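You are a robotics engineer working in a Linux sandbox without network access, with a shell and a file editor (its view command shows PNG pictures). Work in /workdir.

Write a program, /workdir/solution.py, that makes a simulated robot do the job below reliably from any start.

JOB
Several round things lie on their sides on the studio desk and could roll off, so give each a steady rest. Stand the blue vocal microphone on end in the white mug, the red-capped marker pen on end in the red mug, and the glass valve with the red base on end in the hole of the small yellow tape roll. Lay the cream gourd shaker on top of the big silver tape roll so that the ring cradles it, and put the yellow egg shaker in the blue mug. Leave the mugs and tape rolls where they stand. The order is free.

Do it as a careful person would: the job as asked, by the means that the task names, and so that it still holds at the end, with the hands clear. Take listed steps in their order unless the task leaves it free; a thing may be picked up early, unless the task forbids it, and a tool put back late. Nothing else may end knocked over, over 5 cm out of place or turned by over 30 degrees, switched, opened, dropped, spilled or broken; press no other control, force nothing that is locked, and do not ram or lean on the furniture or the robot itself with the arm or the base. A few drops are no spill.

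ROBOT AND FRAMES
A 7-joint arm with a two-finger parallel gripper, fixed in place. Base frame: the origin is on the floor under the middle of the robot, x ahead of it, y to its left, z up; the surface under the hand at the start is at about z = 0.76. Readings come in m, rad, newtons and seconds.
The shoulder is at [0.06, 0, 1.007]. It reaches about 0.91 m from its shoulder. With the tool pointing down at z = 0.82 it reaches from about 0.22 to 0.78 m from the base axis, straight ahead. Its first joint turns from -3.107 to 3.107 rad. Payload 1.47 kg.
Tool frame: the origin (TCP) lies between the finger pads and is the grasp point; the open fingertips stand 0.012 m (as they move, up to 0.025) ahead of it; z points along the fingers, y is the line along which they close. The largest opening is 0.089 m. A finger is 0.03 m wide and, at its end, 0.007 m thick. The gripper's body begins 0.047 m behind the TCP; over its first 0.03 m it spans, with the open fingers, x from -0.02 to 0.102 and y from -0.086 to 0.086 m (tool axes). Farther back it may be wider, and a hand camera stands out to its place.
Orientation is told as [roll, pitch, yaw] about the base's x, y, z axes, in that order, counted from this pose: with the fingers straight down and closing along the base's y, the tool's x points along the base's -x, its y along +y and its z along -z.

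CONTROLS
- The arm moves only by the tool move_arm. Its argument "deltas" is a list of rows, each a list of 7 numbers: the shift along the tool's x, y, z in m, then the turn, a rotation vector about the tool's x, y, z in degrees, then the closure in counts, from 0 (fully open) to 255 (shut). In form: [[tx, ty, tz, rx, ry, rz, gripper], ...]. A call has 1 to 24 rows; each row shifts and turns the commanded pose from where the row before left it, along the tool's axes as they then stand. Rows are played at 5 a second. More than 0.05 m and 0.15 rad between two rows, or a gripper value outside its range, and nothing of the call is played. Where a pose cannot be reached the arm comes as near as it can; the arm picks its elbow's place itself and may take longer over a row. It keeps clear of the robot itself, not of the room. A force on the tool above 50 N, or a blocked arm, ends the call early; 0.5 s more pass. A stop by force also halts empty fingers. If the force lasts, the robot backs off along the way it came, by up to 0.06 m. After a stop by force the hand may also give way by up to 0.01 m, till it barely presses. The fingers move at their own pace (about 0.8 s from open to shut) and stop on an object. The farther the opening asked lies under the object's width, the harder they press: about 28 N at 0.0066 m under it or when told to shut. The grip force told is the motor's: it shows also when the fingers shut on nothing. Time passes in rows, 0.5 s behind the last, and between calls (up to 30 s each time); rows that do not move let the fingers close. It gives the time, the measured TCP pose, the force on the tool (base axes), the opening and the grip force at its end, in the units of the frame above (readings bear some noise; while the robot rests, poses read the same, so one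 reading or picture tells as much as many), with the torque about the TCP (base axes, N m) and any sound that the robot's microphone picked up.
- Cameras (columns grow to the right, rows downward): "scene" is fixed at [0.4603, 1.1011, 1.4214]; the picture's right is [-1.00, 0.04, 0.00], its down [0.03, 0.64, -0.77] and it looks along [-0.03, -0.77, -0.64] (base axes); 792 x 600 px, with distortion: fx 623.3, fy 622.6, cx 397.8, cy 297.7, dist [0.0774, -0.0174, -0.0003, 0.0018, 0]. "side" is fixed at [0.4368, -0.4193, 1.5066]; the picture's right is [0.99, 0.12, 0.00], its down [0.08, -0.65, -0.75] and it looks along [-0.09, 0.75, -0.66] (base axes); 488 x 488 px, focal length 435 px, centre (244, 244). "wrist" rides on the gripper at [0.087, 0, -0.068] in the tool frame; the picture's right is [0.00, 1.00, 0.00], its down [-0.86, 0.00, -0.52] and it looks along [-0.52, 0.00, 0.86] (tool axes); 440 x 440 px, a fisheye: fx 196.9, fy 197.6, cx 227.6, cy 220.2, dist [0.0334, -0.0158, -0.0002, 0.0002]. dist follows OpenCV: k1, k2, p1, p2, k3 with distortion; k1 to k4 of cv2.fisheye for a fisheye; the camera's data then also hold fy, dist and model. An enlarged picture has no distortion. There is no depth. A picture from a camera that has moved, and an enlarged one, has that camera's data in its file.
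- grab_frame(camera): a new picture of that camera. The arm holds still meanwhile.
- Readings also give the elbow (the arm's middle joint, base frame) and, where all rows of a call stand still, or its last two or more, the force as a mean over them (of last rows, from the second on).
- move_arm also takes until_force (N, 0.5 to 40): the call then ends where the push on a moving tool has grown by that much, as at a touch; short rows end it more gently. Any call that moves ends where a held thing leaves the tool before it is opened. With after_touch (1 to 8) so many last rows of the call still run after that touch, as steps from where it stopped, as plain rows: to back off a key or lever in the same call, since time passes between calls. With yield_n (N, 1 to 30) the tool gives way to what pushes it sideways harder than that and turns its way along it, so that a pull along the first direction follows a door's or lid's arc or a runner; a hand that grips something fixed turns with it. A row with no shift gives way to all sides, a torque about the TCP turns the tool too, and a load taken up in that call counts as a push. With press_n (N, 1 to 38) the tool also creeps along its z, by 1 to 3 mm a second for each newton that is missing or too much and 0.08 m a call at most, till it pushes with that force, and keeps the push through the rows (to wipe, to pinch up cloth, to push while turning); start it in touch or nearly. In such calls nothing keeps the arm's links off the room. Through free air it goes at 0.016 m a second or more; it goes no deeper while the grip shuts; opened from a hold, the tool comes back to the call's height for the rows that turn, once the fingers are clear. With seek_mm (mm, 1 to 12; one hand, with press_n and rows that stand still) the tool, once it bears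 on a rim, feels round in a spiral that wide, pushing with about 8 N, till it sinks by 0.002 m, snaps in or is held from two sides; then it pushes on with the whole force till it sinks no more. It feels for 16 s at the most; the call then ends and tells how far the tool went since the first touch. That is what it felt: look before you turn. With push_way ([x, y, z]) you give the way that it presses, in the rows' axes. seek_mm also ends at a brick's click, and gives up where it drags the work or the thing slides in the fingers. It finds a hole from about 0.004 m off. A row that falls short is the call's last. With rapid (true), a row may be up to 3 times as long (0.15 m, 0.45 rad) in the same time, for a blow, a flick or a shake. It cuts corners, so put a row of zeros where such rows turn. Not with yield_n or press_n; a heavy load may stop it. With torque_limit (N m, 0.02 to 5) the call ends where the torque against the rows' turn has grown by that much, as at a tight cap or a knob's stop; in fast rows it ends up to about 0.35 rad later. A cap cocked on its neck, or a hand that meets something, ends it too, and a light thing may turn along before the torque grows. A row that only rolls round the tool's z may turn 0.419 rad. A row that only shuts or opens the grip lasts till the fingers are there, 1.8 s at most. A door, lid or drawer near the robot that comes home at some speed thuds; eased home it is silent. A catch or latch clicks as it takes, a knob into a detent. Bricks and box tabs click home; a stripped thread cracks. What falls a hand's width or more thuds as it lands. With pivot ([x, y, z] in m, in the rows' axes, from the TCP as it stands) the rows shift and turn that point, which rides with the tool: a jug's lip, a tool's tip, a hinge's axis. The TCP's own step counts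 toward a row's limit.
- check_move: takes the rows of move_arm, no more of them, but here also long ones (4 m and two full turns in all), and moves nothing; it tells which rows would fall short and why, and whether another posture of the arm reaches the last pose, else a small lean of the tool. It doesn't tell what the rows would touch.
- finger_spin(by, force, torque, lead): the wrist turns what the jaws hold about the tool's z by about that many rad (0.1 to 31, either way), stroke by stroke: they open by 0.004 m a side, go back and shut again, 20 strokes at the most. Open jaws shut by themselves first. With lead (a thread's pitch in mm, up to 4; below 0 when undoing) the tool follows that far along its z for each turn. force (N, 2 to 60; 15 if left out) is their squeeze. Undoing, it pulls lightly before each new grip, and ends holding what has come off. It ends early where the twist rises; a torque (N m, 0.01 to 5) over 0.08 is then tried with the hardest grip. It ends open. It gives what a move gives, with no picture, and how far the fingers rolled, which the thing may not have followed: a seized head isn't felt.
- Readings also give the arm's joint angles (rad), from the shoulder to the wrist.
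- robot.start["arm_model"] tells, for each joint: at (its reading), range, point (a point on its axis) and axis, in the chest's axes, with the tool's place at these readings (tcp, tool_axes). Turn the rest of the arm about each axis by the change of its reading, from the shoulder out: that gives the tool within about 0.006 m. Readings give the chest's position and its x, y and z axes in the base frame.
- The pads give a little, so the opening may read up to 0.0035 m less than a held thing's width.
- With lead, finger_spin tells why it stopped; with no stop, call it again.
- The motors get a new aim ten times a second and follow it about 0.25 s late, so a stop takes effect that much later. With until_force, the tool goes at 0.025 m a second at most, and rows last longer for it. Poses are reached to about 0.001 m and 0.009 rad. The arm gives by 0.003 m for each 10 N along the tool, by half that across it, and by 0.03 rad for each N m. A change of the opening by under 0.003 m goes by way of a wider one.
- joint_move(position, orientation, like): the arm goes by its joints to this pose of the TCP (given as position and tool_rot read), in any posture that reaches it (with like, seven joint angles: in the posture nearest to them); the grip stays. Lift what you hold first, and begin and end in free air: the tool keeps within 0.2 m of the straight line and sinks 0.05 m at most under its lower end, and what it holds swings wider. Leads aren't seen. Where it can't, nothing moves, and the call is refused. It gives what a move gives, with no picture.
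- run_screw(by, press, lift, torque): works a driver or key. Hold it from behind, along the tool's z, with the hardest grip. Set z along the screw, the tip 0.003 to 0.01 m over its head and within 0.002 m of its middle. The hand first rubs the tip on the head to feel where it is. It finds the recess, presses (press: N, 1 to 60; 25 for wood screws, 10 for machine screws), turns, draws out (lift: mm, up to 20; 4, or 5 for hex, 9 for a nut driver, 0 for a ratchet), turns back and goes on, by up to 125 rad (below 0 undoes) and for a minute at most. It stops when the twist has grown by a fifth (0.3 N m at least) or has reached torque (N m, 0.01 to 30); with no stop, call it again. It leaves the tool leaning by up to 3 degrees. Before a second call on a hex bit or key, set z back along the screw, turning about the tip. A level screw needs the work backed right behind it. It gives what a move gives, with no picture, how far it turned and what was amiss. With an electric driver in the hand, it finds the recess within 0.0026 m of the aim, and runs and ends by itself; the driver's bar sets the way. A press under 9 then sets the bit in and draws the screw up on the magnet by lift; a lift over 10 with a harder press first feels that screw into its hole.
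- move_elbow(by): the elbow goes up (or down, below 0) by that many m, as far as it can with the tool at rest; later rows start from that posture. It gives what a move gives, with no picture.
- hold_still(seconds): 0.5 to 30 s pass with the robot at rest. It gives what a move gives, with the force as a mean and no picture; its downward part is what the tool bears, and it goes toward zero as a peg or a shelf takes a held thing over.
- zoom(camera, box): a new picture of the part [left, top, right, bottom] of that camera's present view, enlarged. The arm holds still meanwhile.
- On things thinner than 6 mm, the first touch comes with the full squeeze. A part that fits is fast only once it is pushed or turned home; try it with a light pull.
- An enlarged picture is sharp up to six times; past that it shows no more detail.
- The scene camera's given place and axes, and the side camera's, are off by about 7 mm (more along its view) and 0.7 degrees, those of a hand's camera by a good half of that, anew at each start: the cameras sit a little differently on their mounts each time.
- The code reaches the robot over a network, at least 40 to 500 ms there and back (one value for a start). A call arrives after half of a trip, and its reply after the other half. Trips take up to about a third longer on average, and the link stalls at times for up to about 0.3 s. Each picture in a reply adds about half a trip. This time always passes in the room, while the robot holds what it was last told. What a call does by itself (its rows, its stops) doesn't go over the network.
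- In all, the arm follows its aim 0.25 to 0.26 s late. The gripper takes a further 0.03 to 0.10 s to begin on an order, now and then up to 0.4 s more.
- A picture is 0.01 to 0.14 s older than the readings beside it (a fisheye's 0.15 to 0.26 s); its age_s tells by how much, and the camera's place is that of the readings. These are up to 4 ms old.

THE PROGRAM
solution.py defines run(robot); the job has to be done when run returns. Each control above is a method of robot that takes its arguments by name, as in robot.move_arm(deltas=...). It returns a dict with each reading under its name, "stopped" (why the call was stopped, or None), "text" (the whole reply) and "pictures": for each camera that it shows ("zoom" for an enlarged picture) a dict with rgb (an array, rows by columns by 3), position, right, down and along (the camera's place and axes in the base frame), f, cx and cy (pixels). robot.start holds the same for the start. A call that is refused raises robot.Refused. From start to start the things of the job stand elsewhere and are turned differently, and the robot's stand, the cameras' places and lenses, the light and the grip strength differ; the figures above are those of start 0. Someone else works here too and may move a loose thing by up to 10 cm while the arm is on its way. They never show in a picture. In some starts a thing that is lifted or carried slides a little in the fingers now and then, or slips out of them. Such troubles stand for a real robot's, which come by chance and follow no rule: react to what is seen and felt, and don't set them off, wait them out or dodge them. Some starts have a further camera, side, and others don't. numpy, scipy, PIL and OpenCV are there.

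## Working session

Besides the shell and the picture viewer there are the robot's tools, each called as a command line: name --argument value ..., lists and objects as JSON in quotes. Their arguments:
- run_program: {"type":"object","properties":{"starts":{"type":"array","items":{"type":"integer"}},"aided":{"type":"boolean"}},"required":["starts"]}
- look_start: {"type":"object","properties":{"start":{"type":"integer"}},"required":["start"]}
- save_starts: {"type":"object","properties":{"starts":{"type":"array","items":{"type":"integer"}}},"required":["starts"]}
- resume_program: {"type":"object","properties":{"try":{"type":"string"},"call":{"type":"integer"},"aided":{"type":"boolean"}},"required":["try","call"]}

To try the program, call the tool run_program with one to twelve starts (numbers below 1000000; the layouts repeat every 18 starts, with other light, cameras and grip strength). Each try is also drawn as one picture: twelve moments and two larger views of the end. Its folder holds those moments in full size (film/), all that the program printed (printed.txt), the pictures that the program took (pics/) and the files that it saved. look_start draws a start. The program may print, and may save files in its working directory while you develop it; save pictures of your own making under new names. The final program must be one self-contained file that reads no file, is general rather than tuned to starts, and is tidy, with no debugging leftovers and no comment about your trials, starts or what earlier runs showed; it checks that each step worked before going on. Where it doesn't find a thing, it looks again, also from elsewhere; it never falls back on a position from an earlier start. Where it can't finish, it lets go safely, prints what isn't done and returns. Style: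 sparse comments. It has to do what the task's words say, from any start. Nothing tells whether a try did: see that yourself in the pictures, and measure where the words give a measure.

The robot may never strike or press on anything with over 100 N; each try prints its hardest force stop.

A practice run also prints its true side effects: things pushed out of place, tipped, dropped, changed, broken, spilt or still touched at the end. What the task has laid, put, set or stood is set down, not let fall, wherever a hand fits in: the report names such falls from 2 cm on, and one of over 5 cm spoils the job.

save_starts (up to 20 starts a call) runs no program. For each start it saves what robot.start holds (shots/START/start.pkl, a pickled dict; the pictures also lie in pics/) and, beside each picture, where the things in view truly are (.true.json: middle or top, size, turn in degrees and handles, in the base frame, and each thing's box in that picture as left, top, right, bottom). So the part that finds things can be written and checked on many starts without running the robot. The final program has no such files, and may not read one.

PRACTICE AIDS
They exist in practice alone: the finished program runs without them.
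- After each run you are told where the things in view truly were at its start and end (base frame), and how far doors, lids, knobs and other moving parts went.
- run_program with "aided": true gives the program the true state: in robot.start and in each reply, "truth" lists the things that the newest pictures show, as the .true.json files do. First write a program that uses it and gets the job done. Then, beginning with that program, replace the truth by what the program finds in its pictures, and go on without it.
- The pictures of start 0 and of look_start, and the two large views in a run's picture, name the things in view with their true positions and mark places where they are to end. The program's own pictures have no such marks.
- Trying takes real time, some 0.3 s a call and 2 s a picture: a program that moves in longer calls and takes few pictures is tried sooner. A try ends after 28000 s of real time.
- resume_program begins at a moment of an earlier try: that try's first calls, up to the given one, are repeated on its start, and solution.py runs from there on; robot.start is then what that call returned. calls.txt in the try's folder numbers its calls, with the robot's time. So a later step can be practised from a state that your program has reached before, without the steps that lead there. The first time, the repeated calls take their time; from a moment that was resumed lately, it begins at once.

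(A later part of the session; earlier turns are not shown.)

```bash
cd /workdir; cat src/i_job.py; cat dev/harness.py dev/ed.py dev/build.sh dev/use_harness.sh dev/lg.sh
```

```text
# ---------------------------------------------------------------- keeping track of the things

RINGS = [name for name, shape in SHAPES.items() if shape.hollow]
SURE = 0.33
MOUNT_ERROR = np.array([0.004, 0.004, 0.009, 0.007, 0.007, 0.007])
AT_REST = (np.eye(3), np.array([0.01, 0.01, 0.004, 0.15, 0.15, 0.3]))
IN_FINGERS = np.array([0.01, 0.001, 0.01, 0.01, 0.2, 0.01])


def resting_poses(name, target):
    """Centres and axes that a thing may have come to rest with in its target."""
    shape = SHAPES[name]
    if name == "valve":
        return target.centre[None] + TASKS[name].floor * UP, UP[None]
    if not TASKS[name].stands:
        x, y, yaw = combinations([-0.012, 0, 0.012], [-0.012, 0, 0.012], np.radians(np.arange(0, 360, 20)))
        height = 0.03 if name == "egg" else 0.082
        return target.centre + np.column_stack([x, y, np.full(len(x), height)]), heading(yaw)
    play = target.shape.bore - shape.radius_at(0.0)
    slide, lean, yaw = combinations(np.linspace(0, play, 4), [0, 1], np.radians(np.arange(0, 360, 15)))
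    axes = unit((lean * (play + slide))[:, None] * heading(yaw) + 0.095 * UP)
    centres = target.centre + 0.008 * UP - slide[:, None] * heading(yaw) - shape.foot * axes
    return (np.vstack([centres, centres]), np.vstack([axes, -axes])) if name == "pen" else (centres, axes)


class Scout:
    """Moves the empty or laden hand about, and finds out where things are."""

    def __init__(self, robot):
        self.arm, self.room = Arm(robot), Room()
        self.eyes, self.planner = Eyes(self.arm, self.room), Planner(self.arm.chain, self.room)
        self.held, self.done = None, set()
        scene = self.eyes.latest["scene"]
        aim = scene.told + scene.told_axes[2] * (DESK - scene.told[2]) / scene.told_axes[2, 2]
        self.bearing = np.arctan2(aim[1], aim[0] - SHOULDER[0])

    def travel(self, goal):
        route = self.planner.route(self.arm.q, goal, self.arm.width, self.held)
        if route is None:
            raise Trouble("no clear way")
        for posture in route:
            expect(self.arm.jump(posture))

    def overview(self, swings, radius=0.47):
        """Wrist pictures from high above the desk."""
        swings = np.array(swings, float)
        p = SHOULDER + radius * heading(self.bearing + 0.4 * swings) + 1.18 * UP
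        q, ok = self.arm.chain.inverse(p, tool_axes(0 * p - UP, heading(self.bearing + 1.7 * swings)))
        pictures = []
        for posture in q[ok] if self.arm.q[6] * q[0, 6] > 0 else q[ok][::-1]:
            self.travel(posture)
            pictures.append(self.eyes.frame("wrist"))
        return pictures

    def inspect(self, point, distance, name=None):
        """Yields wrist pictures of a point, each from another side."""
        cost, q, R = self.planner.lookouts(point, distance, self.arm.width, name)
        for _ in range(min(len(q), 4)):
            k = np.argmin(cost + travel(self.arm.q, q))
            cost = cost + 3 * ramp(angle_between(R[:, :, 0], R[k, :, 0]), 2.2, 0)
            try:
                self.travel(q[k])
            except Trouble:
                continue
            yield self.eyes.frame("wrist")

    def find(self, name, pictures, middle=np.zeros(3), span=1.05):
        """Looks for a thing on the desk, and notes where it is if the pictures show it well enough."""
        shape, known = SHAPES[name], self.room.things.get(name)

        def free(centres):
            gaps = [norm(level(centres - other.centre)) - other.shape.radius if other.shape.hollow
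                    else thing_distance(level(centres) + other.centre[2] * UP, other)
                    for other in self.room.things.values() if other.name not in self.done | {name}
                    and not (self.held and other.name == self.held.name)]
            if self.room.inland is not None:
                gaps.append(self.room.look_up(self.room.inland, centres) + shape.radius * 0.5 - 0.001)
            return np.min(gaps + [np.ones(len(centres))], 0) > 0.5 * shape.radius

        found = search(name, pictures, middle, span, free)[:1]
        if known is not None and abs(known.centre[2] - DESK - shape.rest) < 0.003:
            stayed = fit(known, pictures, 0.004)
            if not found or stayed.score > found[0].score - 0.05:
                found = [stayed]
        if found and found[0].score > SURE:
            self.room.things[name] = found[0]
            if "mug" in name and (known is None or norm(known.centre - found[0].centre) > 0.008):
                self.room.handles[name] = find_handle(found[0], pictures)
            return True
        return False

    def refresh(self, pictures):
        """Notices things that someone has moved."""
        for name, thing in list(self.room.things.items()):
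            if name in self.done or (self.held and name == self.held.name):
                continue
            seen = sum(colour_score(name, thing.centre[None], thing.axis[None], picture)[2][0] for picture in pictures)
            if seen > 0.5 and match(thing, pictures) < 0.25:
                self.find(name, pictures, thing.centre, 0.13)

    def tune_cameras(self, views):
        """Corrects all camera mounts by the rings in these wrist pictures and in the fixed cameras' latest."""
        rings = [self.room.things[name] for name in RINGS if name in self.room.things]
        sightings = [(view, fit(ring, [view], 0.006)) for view in views for ring in rings]
        for camera in self.eyes.fixed:
            picture = self.eyes.latest[camera]
            sightings += [(picture, seen) for ring in rings
                          for seen in search(ring.name, [picture], ring.centre, 0.05)[:1]]
        sightings = [(picture, ring) for picture, ring in sightings if ring.score > 0.3]
        if sightings:
            spreads = [(error, MOUNT_ERROR * (0.55 if camera == "wrist" else 1))
                       for camera, error in self.eyes.errors.items()]
            self.room.things.update(calibrate(sightings, spreads))

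    def survey(self):
        expect(self.arm.line(level(self.arm.p) + max(self.arm.p[2], 1.18) * UP))
        views = self.overview([-1, 0, 1])
        for name in RINGS:
            self.find(name, views)
        self.tune_cameras(views)
        pictures = views + [self.eyes.latest[camera] for camera in self.eyes.fixed]
        self.room.map_clutter(wood_map(pictures))
        for name in SHAPES:
            known = self.room.things.get(name)
            if known is None or match(known, pictures) < 0.55:
                self.find(name, pictures)
        for name in self.room.handles:
            self.room.handles[name] = find_handle(self.room.things[name], pictures)
        wood = wood_map(pictures)
        self.room.lamp = find_lamp(wood)
        self.room.map_clutter(wood)
        if "yellow roll" in self.room.things:
            near = islice(self.inspect(self.room.things["yellow roll"].centre, 0.22, "yellow roll"), 2)
            self.tune_cameras(views + list(near))

    def seek_out(self, name):
        """Looks all over the desk for a thing, from one place after another."""
        known = self.room.things.get(name)
        for swings, radius in (([0], 0.47), ([-0.7, 0.7], 0.38), ([-1.6, 1.6], 0.45)):
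            pictures = self.overview(swings, radius) + [self.eyes.frame(camera) for camera in self.eyes.fixed]
            if self.find(name, pictures):
                return
            hints = search(name, pictures, np.zeros(3), 1.05)[:1] + ([known] if known else [])
            for hint in hints:
                if self.find(name, self.eyes.close_ups(self.eyes.errors, hint.centre, 0.13), hint.centre, 0.13):
                    return
        raise Trouble(f"the {name} is not to be seen")

    def gauge(self, pictures):
        """Measures how the held thing sits in the fingers; it may have slid or turned between the pads."""
        held, p, R = self.held, self.arm.p, self.arm.R
        pad = np.array([0, 0, fingertip(self.arm.width) - 0.012])
        along, across, twist = combinations(np.linspace(-0.03, 0.03, 13), [-0.007, 0, 0.007],
                                            np.radians(np.arange(-48, 49, 8)))
        turns = turn(twist[:, None] * [0, 1, 0])
        offsets = held.centre - pad + np.outer(along, held.axis) + np.outer(across, np.cross([0, 1, 0], held.axis))
        centres = p + (pad + np.einsum("nij,nj->ni", turns, offsets)) @ R.T
        best = fit(held.in_room(p, R), pictures, 0.004, (R, IN_FINGERS))
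        for other in best_poses(held.name, centres, turns @ held.axis @ R.T, pictures, (R, IN_FINGERS), 3)[:1]:
            if other.score > best.score + 0.06:
                best = replace(other, side=best.side)
        if best.score > 0.2:
            self.held = best.in_tool(p, R)
            self.room.things[held.name] = best

    def shows_at_rest(self, name, pictures):
        target = self.room.things[TASKS[name].target]
        found = best_poses(name, *resting_poses(name, target), pictures, AT_REST, 3)
        if found and found[0].score > SURE and is_at_rest(found[0], target):
            self.room.things[name] = found[0]
            return True
        return False

    def confirm(self, name):
        """Whether the thing rests where it should; looks from further sides until that is clear."""
        target = self.room.things[TASKS[name].target]
        spot = target.centre + {"egg": 0.05, "pen": 0.12, "microphone": 0.14}.get(name, TASKS[name].floor) * UP
        pictures = [self.eyes.frame("wrist")] + self.eyes.close_ups(["scene"], spot, 0.11)
        if self.shows_at_rest(name, pictures):
            return True
        for view in islice(self.inspect(spot, 0.24, name), 2):
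            if self.shows_at_rest(name, [view]) or self.shows_at_rest(
                    name, self.eyes.close_ups(self.eyes.errors, spot, 0.11)):
                return True
        return False


def is_at_rest(thing, target):
    task, offset = TASKS[thing.name], thing.centre - target.centre
    if thing.name == "valve":
        return norm(level(offset)) < 0.005 and offset[2] < task.floor + 0.005 and thing.axis[2] > 0.98
    if thing.name == "gourd":
        return norm(level(offset)) < 0.022 and abs(offset[2] - task.floor) < 0.012
    return norm(level(offset)) < target.shape.bore + 0.005 and offset[2] < task.floor + 0.012


def expect(stopped):
    if stopped:
        raise Trouble(stopped)


# ---------------------------------------------------------------- the job

class Job(Scout):
    def choose(self, name, direct):
        """The best grasp, and whether it allows to put the thing in its place."""
        thing, planner = self.room.things[name], self.planner
        options = [(planner.placings, 0.003, 7), (planner.layings, 0.003, 7),
                   (planner.placings, -0.003, np.inf), (planner.layings, -0.003, np.inf)]
        for destinations, least, limit in options[::2] if direct else options:
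            for _, grasp in planner.pairs(thing, destinations, least, limit)[:4]:
                if planner.route(self.arm.q, grasp.q, grasp.width):
                    return grasp, destinations == planner.placings
        raise Trouble(f"no way to take the {name}")

    def pick_up(self, name, direct):
        arm = self.arm
        for _ in range(4):
            planned = self.room.things[name]
            grasp, final = self.choose(name, direct)
            arm.fingers(grasp.width)
            self.travel(grasp.q)
            pictures = [self.eyes.frame("wrist"), self.eyes.frame("scene")]
            if not (self.find(name, pictures, planned.centre, 0.13) or self.find(
                    name, self.eyes.close_ups(self.eyes.errors, planned.centre, 0.13), planned.centre, 0.13)):
                self.seek_out(name)
                continue
            self.refresh(pictures)
            thing = self.room.things[name]
            swivel = np.arcsin(np.cross(planned.axis, thing.axis)[2]) * np.sign(planned.axis @ thing.axis)
            turned = angle_between(planned.axis, thing.axis) if TASKS[name].stands else abs(swivel)
            if norm(thing.centre - planned.centre) < 0.008 and turned < (0.4 if name == "egg" else 0.12):
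                break
        else:
            raise Trouble(f"the {name} does not stay put")
        change = turn(swivel * UP)
        p, outer, away = (thing.centre + change @ (point - planned.centre)
                          for point in (grasp.p, grasp.outer, grasp.away))
        R = change @ grasp.R
        expect(arm.settle(outer, R))
        touched = arm.line(p, R, step=0.005, until_force=8)
        if touched and norm(arm.p - p) > 0.004:
            arm.line(outer, R)
            raise Trouble(f"the hand touched something on its way to the {name}")
        arm.fingers(0)
        if not -0.007 < arm.width - 2 * thing.shape.radius_at(0.0) < 0.012:
            arm.fingers(grasp.width)
            arm.line(outer, R)
            raise Trouble(f"the fingers missed the {name}")
        held = thing.in_tool(arm.p, arm.R)
        self.held = replace(held, centre=held.centre * [1, 0, 1], axis=unit(held.axis * [1, 0, 1]))
        expect(arm.line(away, R, step=0.01))
        return final

    def holds(self):
        return self.held is not None and self.arm.width > self.held.shape.radius

    def carry(self, destinations):
        """Takes the held thing to just above the best of the destinations that it can get to."""
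        for least in (0.003, -0.003):
            ends = sorted(destinations(self.held, self.arm.width, least),
                          key=lambda end: end.cost + 2 * travel(self.arm.q, end.q))
            for end in ends[:12:2]:
                if norm(end.outer - self.arm.p) < 0.025 and np.abs(end.R - self.arm.R).max() < 0.2:
                    return end
                if self.planner.route(self.arm.q, end.q, self.arm.width, self.held):
                    self.travel(end.q)
                    return end
        raise Trouble(f"no way to put the {self.held.name} down")

    def lower(self, end, beyond):
        """Lets the held thing down till it touches; tells how far short of its planned place that was."""
        way = unit(end.p - end.outer)
        expect(self.arm.settle(end.outer, end.R))
        if not self.arm.line(end.p - 0.013 * way, end.R, step=0.005, until_force=4):
            self.arm.line(end.p + beyond * way, end.R, step=0.0012, until_force=2.5)
        if not self.holds():
            raise Trouble(f"the {self.held.name} slipped out")
        return (end.p - self.arm.p) @ way

    def let_go(self, end):
        arm = self.arm
        self.room.things[self.held.name], self.held = self.held.in_room(arm.p, arm.R), None
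        arm.fingers(arm.width + 0.005)
        if end.width > arm.width + 0.003:
            arm.fingers(end.width)
        arm.line(arm.p + end.away - end.p, step=0.01)

    def put_in_place(self):
        arm, name = self.arm, self.held.name
        target = TASKS[name].target
        end = self.carry(self.planner.placings)
        for _ in range(5):
            self.room.things[name] = self.held.in_room(arm.p, arm.R)
            spot = (self.room.things[name].centre + self.room.things[target].centre + 0.05 * UP) / 2
            pictures = [self.eyes.frame("wrist")] + self.eyes.close_ups(
                self.eyes.fixed, spot, 0.18 if name == "microphone" else 0.13)
            self.gauge(pictures)
            if not self.find(target, pictures, self.room.things[target].centre, 0.13):
                self.find(target, [self.eyes.frame(camera) for camera in self.eyes.errors],
                          self.room.things[target].centre, 0.13)
            before, end = arm.p, self.carry(self.planner.placings)
            if norm(arm.p - before) > 0.001 or norm(end.outer - arm.p) > 0.02:
                expect(arm.settle(end.outer, end.R))
                continue
            short = self.lower(end, 0.012 if name == "egg" else 0.03)
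            if name == "valve" and 0.004 < short < 0.014:
                arm.feel_in(-UP)
                short = arm.p[2] - end.p[2]
            if short < {"valve": 0.004, "gourd": 0.01}.get(name, 0.018):
                return self.let_go(end)
            expect(arm.line(end.outer, end.R, step=0.01))
        raise Trouble(f"the {name} does not go into the {target}")

    def lay_down(self):
        end = self.carry(self.planner.layings)
        self.room.things[self.held.name] = self.held.in_room(self.arm.p, self.arm.R)
        self.gauge([self.eyes.frame("wrist")] + self.eyes.close_ups(["scene"], self.arm.p, 0.15))
        end = self.carry(self.planner.layings)
        self.lower(end, 0.02)
        self.let_go(end)

    def free_hand(self):
        """After trouble: sets down what the hand still holds, and opens it."""
        self.arm.rest(1.5)
        if self.holds():
            try:
                self.lay_down()
            except Trouble:
                if self.holds():
                    self.arm.line(self.arm.p * [1, 1, 0] + DESK * UP, step=0.003, until_force=4)
        if self.held is not None:
            del self.room.things[self.held.name]
            self.held = None
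            self.arm.fingers(min(WIDEST, self.arm.width + 0.02))
            self.arm.line(self.arm.p + 0.05 * UP - 0.03 * self.arm.R[:, 2], step=0.005, until_force=10)

    def stow(self, name, direct):
        for needed in (TASKS[name].target, name):
            if needed not in self.room.things:
                self.seek_out(needed)
        for _ in range(3):
            if self.pick_up(name, direct):
                self.put_in_place()
                if not self.confirm(name):
                    del self.room.things[name]
                    raise Trouble(f"the {name} is not seen at rest")
                return self.done.add(name)
            self.lay_down()
            self.find(name, [self.eyes.frame("wrist"), self.eyes.frame("scene")], self.room.things[name].centre, 0.13)

    def attempt(self, name, direct):
        try:
            self.stow(name, direct)
        except Trouble as trouble:
            print(f"{name}: {trouble}")
            self.free_hand()
            if name not in self.room.things:
                try:
                    self.seek_out(name)
                except Trouble:
                    pass

    def review(self):
        """Checks once more, with the hand clear, that all that was done still holds."""
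        pictures = self.overview([0]) + [self.eyes.frame(camera) for camera in self.eyes.fixed]
        for name in sorted(self.done):
            if not self.shows_at_rest(name, pictures) and not self.confirm(name):
                self.done.remove(name)
                self.room.things.pop(name)

    def work(self):
        self.survey()
        for lap in range(4):
            for name in TASKS:
                if name not in self.done:
                    self.attempt(name, direct=lap == 0)
            self.review()
            if len(self.done) == len(TASKS):
                return


def run(robot):
    job = Job(robot)
    try:
        job.work()
    except Trouble as trouble:
        print(f"Giving up: {trouble}")
        job.free_hand()
    left = [f"the {name} is not at rest with the {task.target}" for name, task in TASKS.items() if name not in job.done]
    print("Not done: " + "; ".join(left) if left else "All five things are at rest.")
"""Development wrapper: logs each step of the job against the truth (when aided) to dbg.txt."""
import sys,time,traceback,json,pickle,resource
sys.path.insert(0,'/workdir/dev')
import numpy as np
from guard import Guard,Overdue
from truth import convert
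NAMES={'gourd':'gourd shaker','egg':'egg shaker','pen':'marker pen','microphone':'vocal microphone','valve':'amplifier valve','silver roll':'duct tape','yellow roll':'insulating tape'}
def instrument(P,robot,out):
    t0=time.time(); c0=time.process_time(); known={}
    def say(*a):
        print(f"{len(robot.log)-1:3d} {next(x[2]['clock'] for x in reversed(robot.log) if isinstance(x[2],dict) and 'clock' in x[2]):6.1f}s cpu{time.process_time()-c0:4.0f}",*a,file=out,flush=True)
    def r(v,k=1000,d=1): return np.round(np.asarray(v,float)*k,d).tolist()
    def tru(name,near):
        T=None
        for n,k,rep in reversed(robot.log[-6:]):
            if isinstance(rep,dict) and rep.get('truth'):
                c=[t for t in rep['truth'] if t['name']==NAMES.get(name,'mug')]
                if c:
                    t=min(c,key=lambda t:np.linalg.norm(np.array(t['centre'])-near))
                    if name in NAMES or np.linalg.norm(np.array(t['centre'])-near)<0.16: return t
    def err(th):
        t=tru(th.name,th.centre)
        if not t: return 'notruth'
        c=np.array(t['centre'],float)
        if 'mug' in th.name: c=c-0.019*P.heading(np.radians(t['yaw']))
        mid=th.centre+(th.shape.top/2*P.UP if th.shape.hollow else 0)
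        s=f"err{r(mid-c,1000,0)}"
        if not th.shape.hollow:
            off=0 if th.name in('gourd','pen') else -90
            s+=f" yaw {np.degrees(np.arctan2(th.axis[1],th.axis[0])):.0f}/{(t['yaw']+off+180)%360-180:.0f} elev {np.degrees(np.arcsin(th.axis[2])):.0f}/tilt{t.get('tilt')} z{t['foot_top_z']}"
        return s
    def wrap(cls,name,after,before=None):
        f=getattr(cls,name)
        def g(self,*a,**k):
            b=before(self,*a,**k) if before else None
            try: res=f(self,*a,**k)
            except P.Trouble as e:
                say(name,'TROUBLE',e); raise
            after(self,res,b,*a,**k); return res
        setattr(cls,name,g)
    dv=P.Eyes.develop
    def develop(s,camera,data):
        pic=dv(s,camera,data); key=camera if len(robot.log)==1 else next(iter(robot.log[-1][2]['pictures']))
        pic.meta=(len(robot.log)-1,key,camera,s.arm.p,s.arm.R,s.arm.width,s.arm.q); return pic
    P.Eyes.develop=develop
    def case(kind,s,name,pics,res,args=None,th=None):
        tup=lambda t:t and (t.name,t.centre,t.axis,t.score,t.side)
        th=th or s.room.things.get(name)
        robot.cases.append(dict(kind=kind,name=name,call=len(robot.log)-1,pics=[p.meta for p in pics],res=res,args=args,thing=tup(th),truth=th and tru(name,th.centre),
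            errors={c:e.copy() for c,e in s.eyes.errors.items()},things=[tup(t) for t in s.room.things.values()],held=tup(s.held),done=set(s.done)))
    def a_find(s,res,b,name,pics,*a):
        case('find',s,name,pics,res,a); th=s.room.things.get(name); say('find',name,f'n{len(pics)}',res,th and f'{th.score:.2f} at {r(th.centre[:2],1000,0)} {err(th)}')
    wrap(P.Scout,'find',a_find)
    def a_gauge(s,res,b,pics):
        h=s.held; th=h.in_room(s.arm.p,s.arm.R); case('gauge',s,h.name,pics,h is not b,(b.centre,b.axis,b.side),th)
        say('gauge',h.name,f'{h.score:.2f}' if h is not b else 'KEPT',[round(P.match(th,[p]),2) for p in pics],'moved',r(h.centre-b.centre),f'{np.degrees(P.angle_between(h.axis,b.axis)):.1f}deg',err(th),f'w{s.arm.width*1000:.1f}')
    wrap(P.Scout,'gauge',a_gauge,lambda s,p:s.held)
    bp=P.best_poses; last={}
    def best_poses(*a):
        last['f']=bp(*a); return last['f']
    P.best_poses=best_poses
    def a_rest(s,res,b,name,pics):
        f=last['f'][0] if last['f'] else None; case('rest',s,name,pics,res,None,f)
        say('at_rest',name,f'n{len(pics)}',res,f and f"{f.score:.2f} off{r(f.centre-s.room.things[P.TASKS[name].target].centre,1000,0)} {err(f)}")
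    wrap(P.Scout,'shows_at_rest',a_rest)
    def a_choose(s,res,b,name,direct):
        m,final=res; h=s.room.things[name].in_tool(m.p,m.R)
        say('choose',name,'final' if final else 'LAY',f"cost{m.cost:.1f} tilt{np.degrees(P.angle_between(m.R[:,2],-P.UP)):.0f} pitch{np.degrees(np.arcsin(-h.axis[2])):.0f} s{-h.centre@h.axis*1000:.0f} w{m.width*1000:.0f}",r(m.q,1,1))
    wrap(P.Job,'choose',a_choose)
    wrap(P.Job,'pick_up',lambda s,res,b,*a:say('picked',s.held.name,f'w{s.arm.width*1000:.1f}',r(s.held.centre)))
    wrap(P.Job,'carry',lambda s,e,b,d:say('carry',d.__name__,f'cost{e.cost:.1f} tilt{np.degrees(P.angle_between(e.R[:,2],-P.UP)):.0f} to go {r(e.outer-s.arm.p,1000,0)} w{s.arm.width*1000:.1f}',r(e.q,1,1)))
    wrap(P.Job,'lower',lambda s,res,b,*a:say('lower short',r(res),robot.last['force'],robot.last['stopped']))
    wrap(P.Job,'let_go',lambda s,res,b,*a:say('let go'))
    wrap(P.Job,'free_hand',lambda s,res,b,*a:say('freed'))
    wrap(P.Arm,'feel_in',lambda s,res,b,*a:say('feel_in',robot.last['text'][-260:].replace('\n',' ')))
    wrap(P.Scout,'seek_out',lambda s,res,b,*a:say('sought',a))
    wrap(P.Scout,'travel',lambda s,res,b,*a:None)
    wrap(P.Scout,'survey',lambda s,res,b:say('survey',{c:r(e) for c,e in s.eyes.errors.items()},'lamp',s.room.lamp and r(s.room.lamp[0][:2],1000,0),'\n    '+'; '.join(f'{n} {t.score:.2f}' for n,t in s.room.things.items())))
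    def a_order(s,res,b,control,**k):
        if res: say('  stopped:',res[:200],robot.last.get('force'))
    wrap(P.Arm,'order',a_order)
    return say
def run(robot,P,seconds=2400,calls=900,noside=False):
    if noside:
        robot.start['pictures'].pop('side',None)
    robot=Guard(robot,seconds,calls); robot.cases=[]; out=open('dbg.txt','w'); t=time.time()
    say=instrument(P,robot,out)
    try: P.run(robot)
    except BaseException as e:
        print('CRASH',repr(e)[:200]); traceback.print_exc(file=out)
    finally:
        say('end'); robot.save(); pickle.dump(robot.cases,open('cases.pkl','wb')); out.close(); print(f'wall {time.time()-t:.0f}s cpu {time.process_time():.0f}s calls {robot._n} rss {resource.getrusage(0).ru_maxrss//1024}MB')
def sub(f,a,b):
    f='/workdir/src/'+f; s=open(f).read(); assert s.count(a)==1,(f,a,s.count(a)); open(f,'w').write(s.replace(a,b))
def cut(f,start,end,new):
    """replaces from `start` up to (not including) `end`"""
    f='/workdir/src/'+f; s=open(f).read(); assert s.count(start)==1,(f,start,s.count(start)); i=s.index(start); j=s.index(end,i+1) if end else len(s); open(f,'w').write(s[:i]+new+s[j:])
B,C,D,E,F,G,H,J='b_shapes.py c_vision.py d_room.py e_body.py f_plan.py g_arm.py h_eyes.py i_job.py'.split()
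cd /workdir/src; cat $(ls *.py | sort) > /workdir/dev/prog.py
sh /workdir/dev/build.sh
cat > /workdir/solution.py <<EOF
import os,sys,shutil; os.environ['OPENBLAS_NUM_THREADS']='1'; sys.path.insert(0,'/workdir/dev')
import prog,harness
def run(robot):
    shutil.copy('/workdir/dev/prog.py','prog_used.py'); harness.run(robot,prog,noside=${1:-False})
EOF
# usage: lg.sh run pattern [from to]
awk -v a=${3:-0} -v b=${4:-9999} '$1>=a && $1<=b' /workdir/runs/$1/dbg.txt | grep -E "$2" | sed -e 's/cpu *[0-9]* //; s/\.0\([],]\)/\1/g; s/: the force on the tool changed by as much as was asked; the commanded pose now lies on the row.s line, as far along as the tool got//; s/, /,/g' | cut -c1-190
```

View /workdir/start0/pics/000_scene.png

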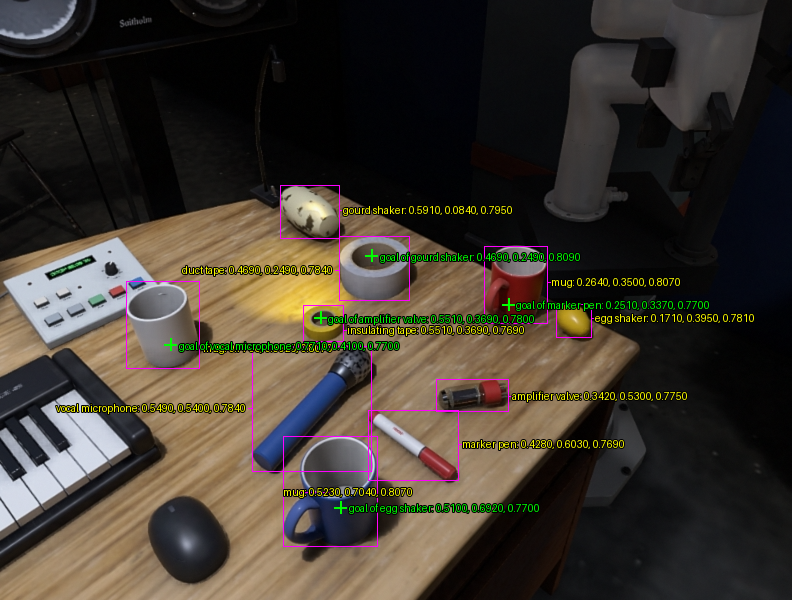

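```bash
cd /workdir; cat dev/cases.py dev/t_plan.py dev/guard.py dev/replay.py; ls runs; sh dev/lg.sh 015_start11 . | head -90
```

```text
import sys; sys.path.insert(0,'/workdir/dev')
from prog import *; import prog; from logs import *; from draw import overlay; from mont import mont
from types import SimpleNamespace as NS
_L={}
def cases(tag):
    C=pickle.load(open(rundir(tag)+'/cases.pkl','rb'))
    for c in C: c['tag']=tag
    return C
def build(c):
    """-> scout-like Job with the case's room, and its pictures"""
    if c['tag'] not in _L: _L[c['tag']]=load_log(c['tag'])
    L=_L[c['tag']]; rob=Replay(L); job=Job(rob)
    for k,e in c['errors'].items():
        if k in job.eyes.errors: job.eyes.errors[k][:]=e
    job.room.things={t[0]:Thing(*t) for t in c['things']}; job.held=c['held'] and Thing(*c['held']); job.done=c['done']
    pics=[]
    for i,key,cam,p,R,w,q in c['pics']:
        a=job.arm; a.p,a.R,a.width,a.q=p,R,w,q
        d=L[i][2]['pictures'][key]; pics.append(job.eyes.develop(cam,dict(d,rgb=cv2.imread(d['file'])[...,::-1].copy())))
        pics[-1].label=cam+('Z' if key=='zoom' else '')
    return job,pics
def show(sel,path='/workdir/v/a.png',size=260,cols=6,per=3):
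    ims=[]
    for tag,call,name in sel:
        c=[c for c in cases(tag) if c['call']==call and c['name']==name][-1]; job,pics=build(c); th=Thing(*c['thing']) if c['thing'] else job.room.things[name]
        for p in (pics+[None]*per)[:per]:
            if p is None: ims.append(np.zeros((size,size,3),np.uint8)); continue
            col,_,seen=colour_score(name,th.centre[None],th.axis[None],p)
            ims.append(overlay(p,[th],size,label=f'{call} {p.label} m{match(th,[p]):.2f} c{col[0]:.2f} s{seen[0]:.2f}'))
    mont(ims,cols,path)
import glob
def tags(*runs): return sorted(os.path.basename(d) for r in runs for d in glob.glob(f'/workdir/runs/{r}_*') if os.path.exists(d+'/cases.pkl'))
def true_thing(c):
    """The true pose in a case, where the truth entry determines it."""
    t,n=c['truth'],c['name']
    if not t: return None
    m=np.array(t['centre'],float); y=np.radians(t['yaw']); sh=SHAPES[n]; z0,z1=t['foot_top_z']
    if 'mug' in n: return Thing(n,level(m-0.019*heading(y))+DESK*UP,UP)
    if sh.hollow: return Thing(n,level(m)+DESK*UP,UP)
    if abs(m[2]-DESK-sh.rest)<0.005: return Thing(n,*sh.lying(m[:2],np.array(y-(0 if n in('gourd','pen') else np.pi/2))))
    if n=='valve' and abs(t['tilt']-90)<2 and z1-z0>0.094: return Thing(n,m+[0,0,0.0003],UP)
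def state(tag,call):
    """A Job as it stood at this call (room from the last case before it)."""
    C=cases(tag); c0=[c for c in C if c['call']==10][-1]; job,pics=build(c0); wood=wood_map(pics)
    job.room.lamp=find_lamp(wood); job.room.map_clutter(wood)
    job.room.handles={n:find_handle(t,pics) for n,t in job.room.things.items() if 'mug' in n}
    c=[c for c in C if c['call']<=call][-1]; job.room.things={t[0]:Thing(*t) for t in c['things']}; job.held=c['held'] and Thing(*c['held']); job.done=c['done']
    L=_L[tag]; job.arm.note(next(x[2] for x in L[call::-1] if isinstance(x[2],dict) and 'grip_width' in x[2]))
    return job,L
import sys,time; sys.path.insert(0,'/workdir/dev')
from prog import *; from truth import *
rooms=pickle.load(open('/workdir/dev/rooms.pkl','rb'))
names=[a for a in sys.argv[1:] if not a.isdigit()] or list(TASKS)
starts=[int(a) for a in sys.argv[1:] if a.isdigit()] or range(18)
def desc(m,thing):
    h=thing.in_tool(m.p,m.R)
    return f"t{np.degrees(angle_between(m.R[:,2],-UP)):.0f} p{np.degrees(np.arcsin(-h.axis[2])):.0f} s{-h.centre@h.axis*1000:.0f}"
for s in starts:
    st=load(s); room=rooms[s]; ch=Chain(st); pl=Planner(ch,room); out=[]
    q0=ch.inverse(np.array([SHOULDER+0.47*unit(level(room.things['yellow roll'].centre-SHOULDER))+1.18*UP]),TOOL_DOWN[None]@turn(np.pi*UP))[0][0]
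    for n in TASKS:
        th=room.things[n]; t=time.time()
        if n not in names: continue
        pr=pl.plans(th,True,np.inf)
        if not pr: out.append(f'{n} NONE'); continue
        c,g,final=pr[0]; held=th.in_tool(g.p,g.R); w=2*th.shape.radius_at(-held.centre@held.axis)
        e=min((pl.placings if final else pl.layings)(held,w),key=lambda e:e.cost+travel(g.q,e.q)); t1=time.time()
        qa=ch.inverse(g.away[None],g.R[None],g.q[None])[0][0]
        r0=pl.route(q0,g.q,g.width); r=pl.route(qa,e.q,w,held)
        txt=f"{n[:3]}{'' if final else ' LAY'} {c:.1f}"
        if c>4 or not r or not r0 or len(names)==1: txt+=f" (g{g.cost:.1f} e{e.cost:.1f} {desc(g,th)} {np.round(g.q,1).tolist()} routes {r0 and len(r0)},{r and len(r)} {t1-t:.0f}+{time.time()-t1:.0f}s)".replace(', ',',')
        out.append(txt)
        if final: room.things[n]=held.in_room(e.p,e.R)
    print(s,' | '.join(out),flush=True)
import time,signal,pickle
class Overdue(BaseException): pass
class Guard:
    """Development wrapper: ends a try that takes too long or makes too many calls, and logs replies."""
    def __init__(s,robot,seconds=900,calls=700):
        s._r=robot; s._t=time.time(); s._n=0; s._lim=(seconds,calls); s.start=robot.start; s.Refused=robot.Refused; s.last=robot.start
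        s.log=[('start',{},s.slim(robot.start))]; s.waited=0
        try:
            def boom(*a): raise Overdue('alarm')
            signal.signal(signal.SIGALRM,boom); signal.alarm(int(seconds)+60)
        except Exception as e: print('no alarm',e)
    @staticmethod
    def slim(r):
        r=dict(r); r['pictures']={c:{k:v for k,v in p.items() if k!='rgb'} for c,p in r.get('pictures',{}).items()}; return r
    def save(s): pickle.dump(s.log,open('log.pkl','wb'))
    def __getattr__(s,name):
        f=getattr(s._r,name)
        def call(**k):
            s._n+=1; t=time.time()
            if t-s._t>s._lim[0] or s._n>s._lim[1]: raise Overdue(f'{s._n} calls {time.time()-s._t:.0f}s')
            try: s.last=f(**k)
            except s.Refused as e:
                s.log.append((name,k,str(e))); print('REFUSED',name,e); raise
            s.waited+=time.time()-t
            s.log.append((name,k,s.slim(s.last))); return s.last
        return call
"""Replays a run with the program that it used; writes cases.pkl into the run's folder."""
import sys,os,shutil,tempfile; sys.path.insert(0,'/workdir/dev')
from logs import *; import harness
d=rundir(sys.argv[1]); L=load_log(sys.argv[1]); tmp=tempfile.mkdtemp(); os.chdir(tmp); sys.path.insert(0,d)
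import prog_used
harness.run(Replay(L),prog_used); shutil.copy('cases.pkl',d)
002_start0
003_start14
004_start14
005_start14
006_start14
008_start0
010_start1
011_start2
012_start11
012_start3
012_start4
013_start0
013_start1
014_start0
014_start1
015_start11
015_start13
015_start2
015_start3
015_start5
015_start7
 10   12.8s find red mug n3 True 0.49 at [323,257] err[3,0,0]
 10   12.8s find blue mug n3 False None
 10   12.8s find silver roll n3 True 0.61 at [474,29] err[0,-1,-0]
 10   12.8s find yellow roll n3 True 0.63 at [527,368] err[2,1,0]
 10   12.8s find white mug n3 True 0.52 at [723,375] err[1,-1,0]
 10   12.8s find blue mug n5 True 0.47 at [481,652] err[2,1,0]
 10   12.8s find microphone n5 True 0.66 at [495,517] err[-1,-1,-3] yaw -152/-152 elev 3/tilt0 z[0.759,0.808]
 10   12.8s find gourd n5 True 0.62 at [775,50] err[1,-3,0] yaw 4/-176 elev -0/tilt0 z[0.76,0.83]
 10   12.8s find egg n5 True 0.86 at [158,461] err[1,1,0] yaw 120/122 elev 0/tilt0 z[0.76,0.803]
 10   12.8s find pen n5 True 0.80 at [374,648] err[4,-0,-0] yaw -135/-135 elev -0/tilt0 z[0.76,0.778]
 10   12.8s find valve n5 True 0.57 at [246,366] err[-1,-1,0] yaw 48/49 elev 0/tilt0 z[0.76,0.791]
 16   51.9s survey {'scene': [3.1,-1,6.1,-1.5,6.8,-1.3],'wrist': [-1.4,1.3,1.4,1,-1.2,-1.8],'side': [-1.5,0.4,-5.1,0.5,-4.7,-3.1]} lamp [635,-60] 
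 16   51.9s choose egg final cost0.0 tilt0 pitch-0 s-4 w68 [1.4,0.1,-0,2.2,-0,0.8,-0.7]
 21   67.7s find egg n2 True 0.78 at [156,461] err[-1,1,0] yaw 124/122 elev 0/tilt0 z[0.76,0.803]
 26   78.5s picked egg w45.4 [4.6,0,14.9]
 28   82.7s carry placings cost1.8 tilt18 to go [-1,0,0] w45.4 [1,0.9,0,0.9,0,1,-0.1]
 32   83.9s gauge egg 0.67 [0.71,0.68,0.19] moved [-1.6,-0.3,1.5] 1.1deg err[-0,-0,-1] yaw 60/59 elev 19/tilt18 z[0.88,0.938] w45.4
 32   83.9s find blue mug n3 True 0.40 at [479,653] err[0,1,0]
 32   83.9s carry placings cost1.9 tilt18 to go [-0,1,2] w45.4 [1,0.9,0,0.8,0,1,-0.1]
 37   98.1s   stopped: stopped in row 18 [0.7,0,0.6]
 37   98.1s lower short -3.7 [0.7,0,0.6] stopped in row 18
 39  101.0s let go
 42  102.2s at_rest egg n2 True 0.69 off[1,0,27] err[-0,0,-1] yaw 68/65 elev 0/tilt0 z[0.767,0.81]
 42  102.2s choose gourd final cost5.5 tilt50 pitch-50 s-27 w89 [0.4,0.6,-0.3,2.2,0.1,-0.5,-0.1]
 49  130.1s find gourd n2 True 0.49 at [775,52] err[1,-1,0] yaw 3/-176 elev -0/tilt0 z[0.76,0.83]
 55  143.0s picked gourd w73.2 [20.3,-0,18.5]
 55  143.0s carry TROUBLE no way to put the gourd down
 56  154.7s carry TROUBLE no way to put the gourd down
 57  165.7s   stopped: stopped in row 13 [-0.2,0.7,-0.3]
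 59  170.7s freed
 59  170.7s travel TROUBLE no clear way
 59  170.7s seek_out TROUBLE no clear way
 59  170.7s choose pen final cost0.0 tilt20 pitch20 s53 w42 [1.2,0.5,-0,1.8,-0.2,0.5,0.6]
 66  190.6s find pen n2 True 0.77 at [372,648] err[2,0,-0] yaw -135/-135 elev 0/tilt0 z[0.76,0.778]
 71  201.3s picked pen w20.0 [42.9,-0,39]
 74  208.6s carry placings cost0.4 tilt70 to go [0,0,-1] w20.0 [1.3,0.4,-0,1.8,-0.7,2,-0.6]
 78  209.8s gauge pen 0.55 [0.46,0.84,0.18] moved [-0.2,0.8,-0.4] 0.2deg err[1,1,-1] yaw 100/7 elev 90/tilt90 z[0.875,1.011] w20.0
 78  209.8s find red mug n3 True 0.55 at [322,256] err[1,-1,0]
 78  209.8s carry placings cost0.4 tilt70 to go [-0,-1,-1] w20.0 [1.3,0.4,-0,1.8,-0.7,2,-0.6]
 81  222.4s   stopped: stopped in row 14 [0.7,0.5,-0.1]
 81  222.4s lower short -1.2 [0.7,0.5,-0.1] stopped in row 14
 84  226.8s let go
 87  228.1s at_rest pen n2 True 0.60 off[2,2,75] err[3,3,1] yaw -130/-67 elev 87/tilt90 z[0.767,0.902]
 87  228.1s choose microphone final cost0.0 tilt17 pitch20 s26 w56 [0.9,0.5,-0,1.8,-0.2,0.6,0.6]
 93  240.1s find microphone n2 True 0.55 at [495,518] err[-1,-0,-3] yaw -152/-152 elev 3/tilt0 z[0.759,0.808]
 97  250.0s picked microphone w33.5 [21,-0,19.7]
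 99  257.3s carry placings cost0.3 tilt70 to go [-0,-0,0] w33.5 [0.8,0.8,-0,1.3,-1.4,1.1,-1.3]
103  258.6s gauge microphone 0.40 [0.41,0.42,0.24] moved [0.6,0.3,-1.8] 1.3deg err[2,-1,1] yaw -37/-24 elev 89/tilt87 z[0.87,1.084] w33.5
103  258.6s find white mug n3 True 0.61 at [721,377] err[-0,1,0]
103  258.6s carry placings cost0.4 tilt71 to go [1,-0,0] w33.5 [0.8,0.8,-0,1.3,-1.4,1.1,-1.2]
106  271.7s   stopped: stopped in row 13 [-0.4,0.3,0.4]
106  271.7s lower short 0.8 [-0.4,0.3,0.4] stopped in row 13
109  276.3s let go
112  277.6s at_rest microphone n2 True 0.51 off[4,-2,114] err[4,-0,2] yaw -144/-24 elev 88/tilt88 z[0.766,0.979]
112  277.6s choose valve final cost0.0 tilt30 pitch30 s23 w55 [1,0.5,-0,1.6,0.1,1.5,0.2]
117  286.3s find valve n2 True 0.67 at [247,368] err[-0,1,0] yaw 48/49 elev 0/tilt0 z[0.76,0.791]
121  295.9s picked valve w30.6 [-12.1,0,25]
123  300.6s carry placings cost0.1 tilt60 to go [-0,-0,0] w30.6 [1.1,0.8,-0,1.5,-1,1.5,2.3]
127  301.8s gauge valve 0.47 [0.38,0.54,0.52] moved [-1.8,-0.6,0.4] 0.8deg err[-1,1,-1] yaw 129/-48 elev 89/tilt90 z[0.799,0.894] w30.6
127  301.8s find yellow roll n3 True 0.68 at [525,368] err[0,1,0]
127  301.8s carry placings cost0.0 tilt59 to go [0,-1,2] w30.6 [1,0.7,-0,1.5,-1,1.5,2.3]
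130  312.2s   stopped: stopped in row 16 [0.2,0,0.5]
130  312.2s lower short -1.4 [0.2,0,0.5] stopped in row 16
133  316.8s let go
136  318.0s at_rest valve n2 True 0.40 off[0,2,48] err[0,2,1] yaw 51/-49 elev 87/tilt90 z[0.76,0.855]
141  324.1s at_rest egg n3 False 0.30 off[2,1,30] err[1,1,2] yaw 76/65 elev -1/tilt0 z[0.767,0.81]
144  327.3s at_rest egg n2 True 0.42 off[3,1,30] err[1,1,2] yaw 74/65 elev -2/tilt0 z[0.767,0.81]
144  327.3s at_rest microphone n3 True 0.41 off[5,-2,115] err[4,-1,3] yaw 1/-24 elev 90/tilt88 z[0.766,0.979]
144  327.3s at_rest pen n3 True 0.49 off[1,0,74] err[1,1,0] yaw -133/-67 elev 89/tilt90 z[0.767,0.902]
144  327.3s at_rest valve n3 False 0.24 off[-0,-1,48] err[0,-2,1] yaw -14/-49 elev 87/tilt90 z[0.76,0.855]
147  332.1s at_rest valve n2 True 0.37 off[0,2,50] err[1,2,3] yaw 52/-49 elev 85/tilt90 z[0.76,0.855]
152  335.4s find gourd n3 True 0.60 at [765,51] err[1,-1,0] yaw 3/-177 elev -0/tilt0 z[0.76,0.83]
152  335.4s sought ('gourd',)
152  335.4s choose gourd final cost5.5 tilt54 pitch-50 s-29 w89 [1.1,0.8,-1,2.2,-0,-0.4,0.4]
159  374.6s find gourd n2 True 0.50 at [764,51] err[0,-1,-0] yaw 3/-177 elev -0/tilt0 z[0.76,0.83]
163  384.7s picked gourd w76.0 [13.7,0,23.9]
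168  397.6s carry placings cost2.8 tilt54 to go [0,-1,-0] w76.0 [0.5,0.4,-0,1.9,-0.6,1.6,2]
172  398.9s gauge gourd 0.28 [0.37,0.22,0.15] moved [1.3,0.2,-1] 2.2deg err[0,-0,2] yaw -85/95 elev -2/tilt0 z[0.84,0.911] w76.0
172  398.9s find silver roll n3 False 0.74 at [474,31] err[0,1,0]
176  403.7s find silver roll n3 False 0.74 at [474,31] err[0,1,0]
176  403.7s carry placings cost3.3 tilt56 to go [-1,-1,-3] w76.0 [0.5,0.4,-0,1.9,-0.7,1.6,2.1]
181  413.4s   stopped: stopped in row 8 [1.6,-0.8,-0.5]
181  413.4s lower short 5.3 [1.6,-0.8,-0.5] stopped in row 8
184  418.1s let go
187  419.3s at_rest gourd n2 True 0.47 off[2,-3,83] err[-0,-0,1] yaw -83/98 elev -1/tilt2 z[0.804,0.879]
193  426.7s at_rest egg n3 False 0.30 off[2,1,30] err[1,1,2] yaw 76/65 elev -1/tilt0 z[0.767,0.81]
196  429.6s at_rest egg n2 True 0.42 off[3,1,30] err[1,1,2] yaw 74/65 elev -2/tilt0 z[0.767,0.81]
196  429.6s at_rest gourd n3 True 0.61 off[2,-2,84] err[-0,1,2] yaw -82/98 elev 1/tilt2 z[0.804,0.879]
196  429.6s at_rest microphone n3 True 0.40 off[5,-2,115] err[4,-1,3] yaw -18/-24 elev 90/tilt88 z[0.766,0.979]
196  429.6s at_rest pen n3 True 0.46 off[0,-0,74] err[1,1,0] yaw -142/-67 elev 89/tilt90 z[0.767,0.902]
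```

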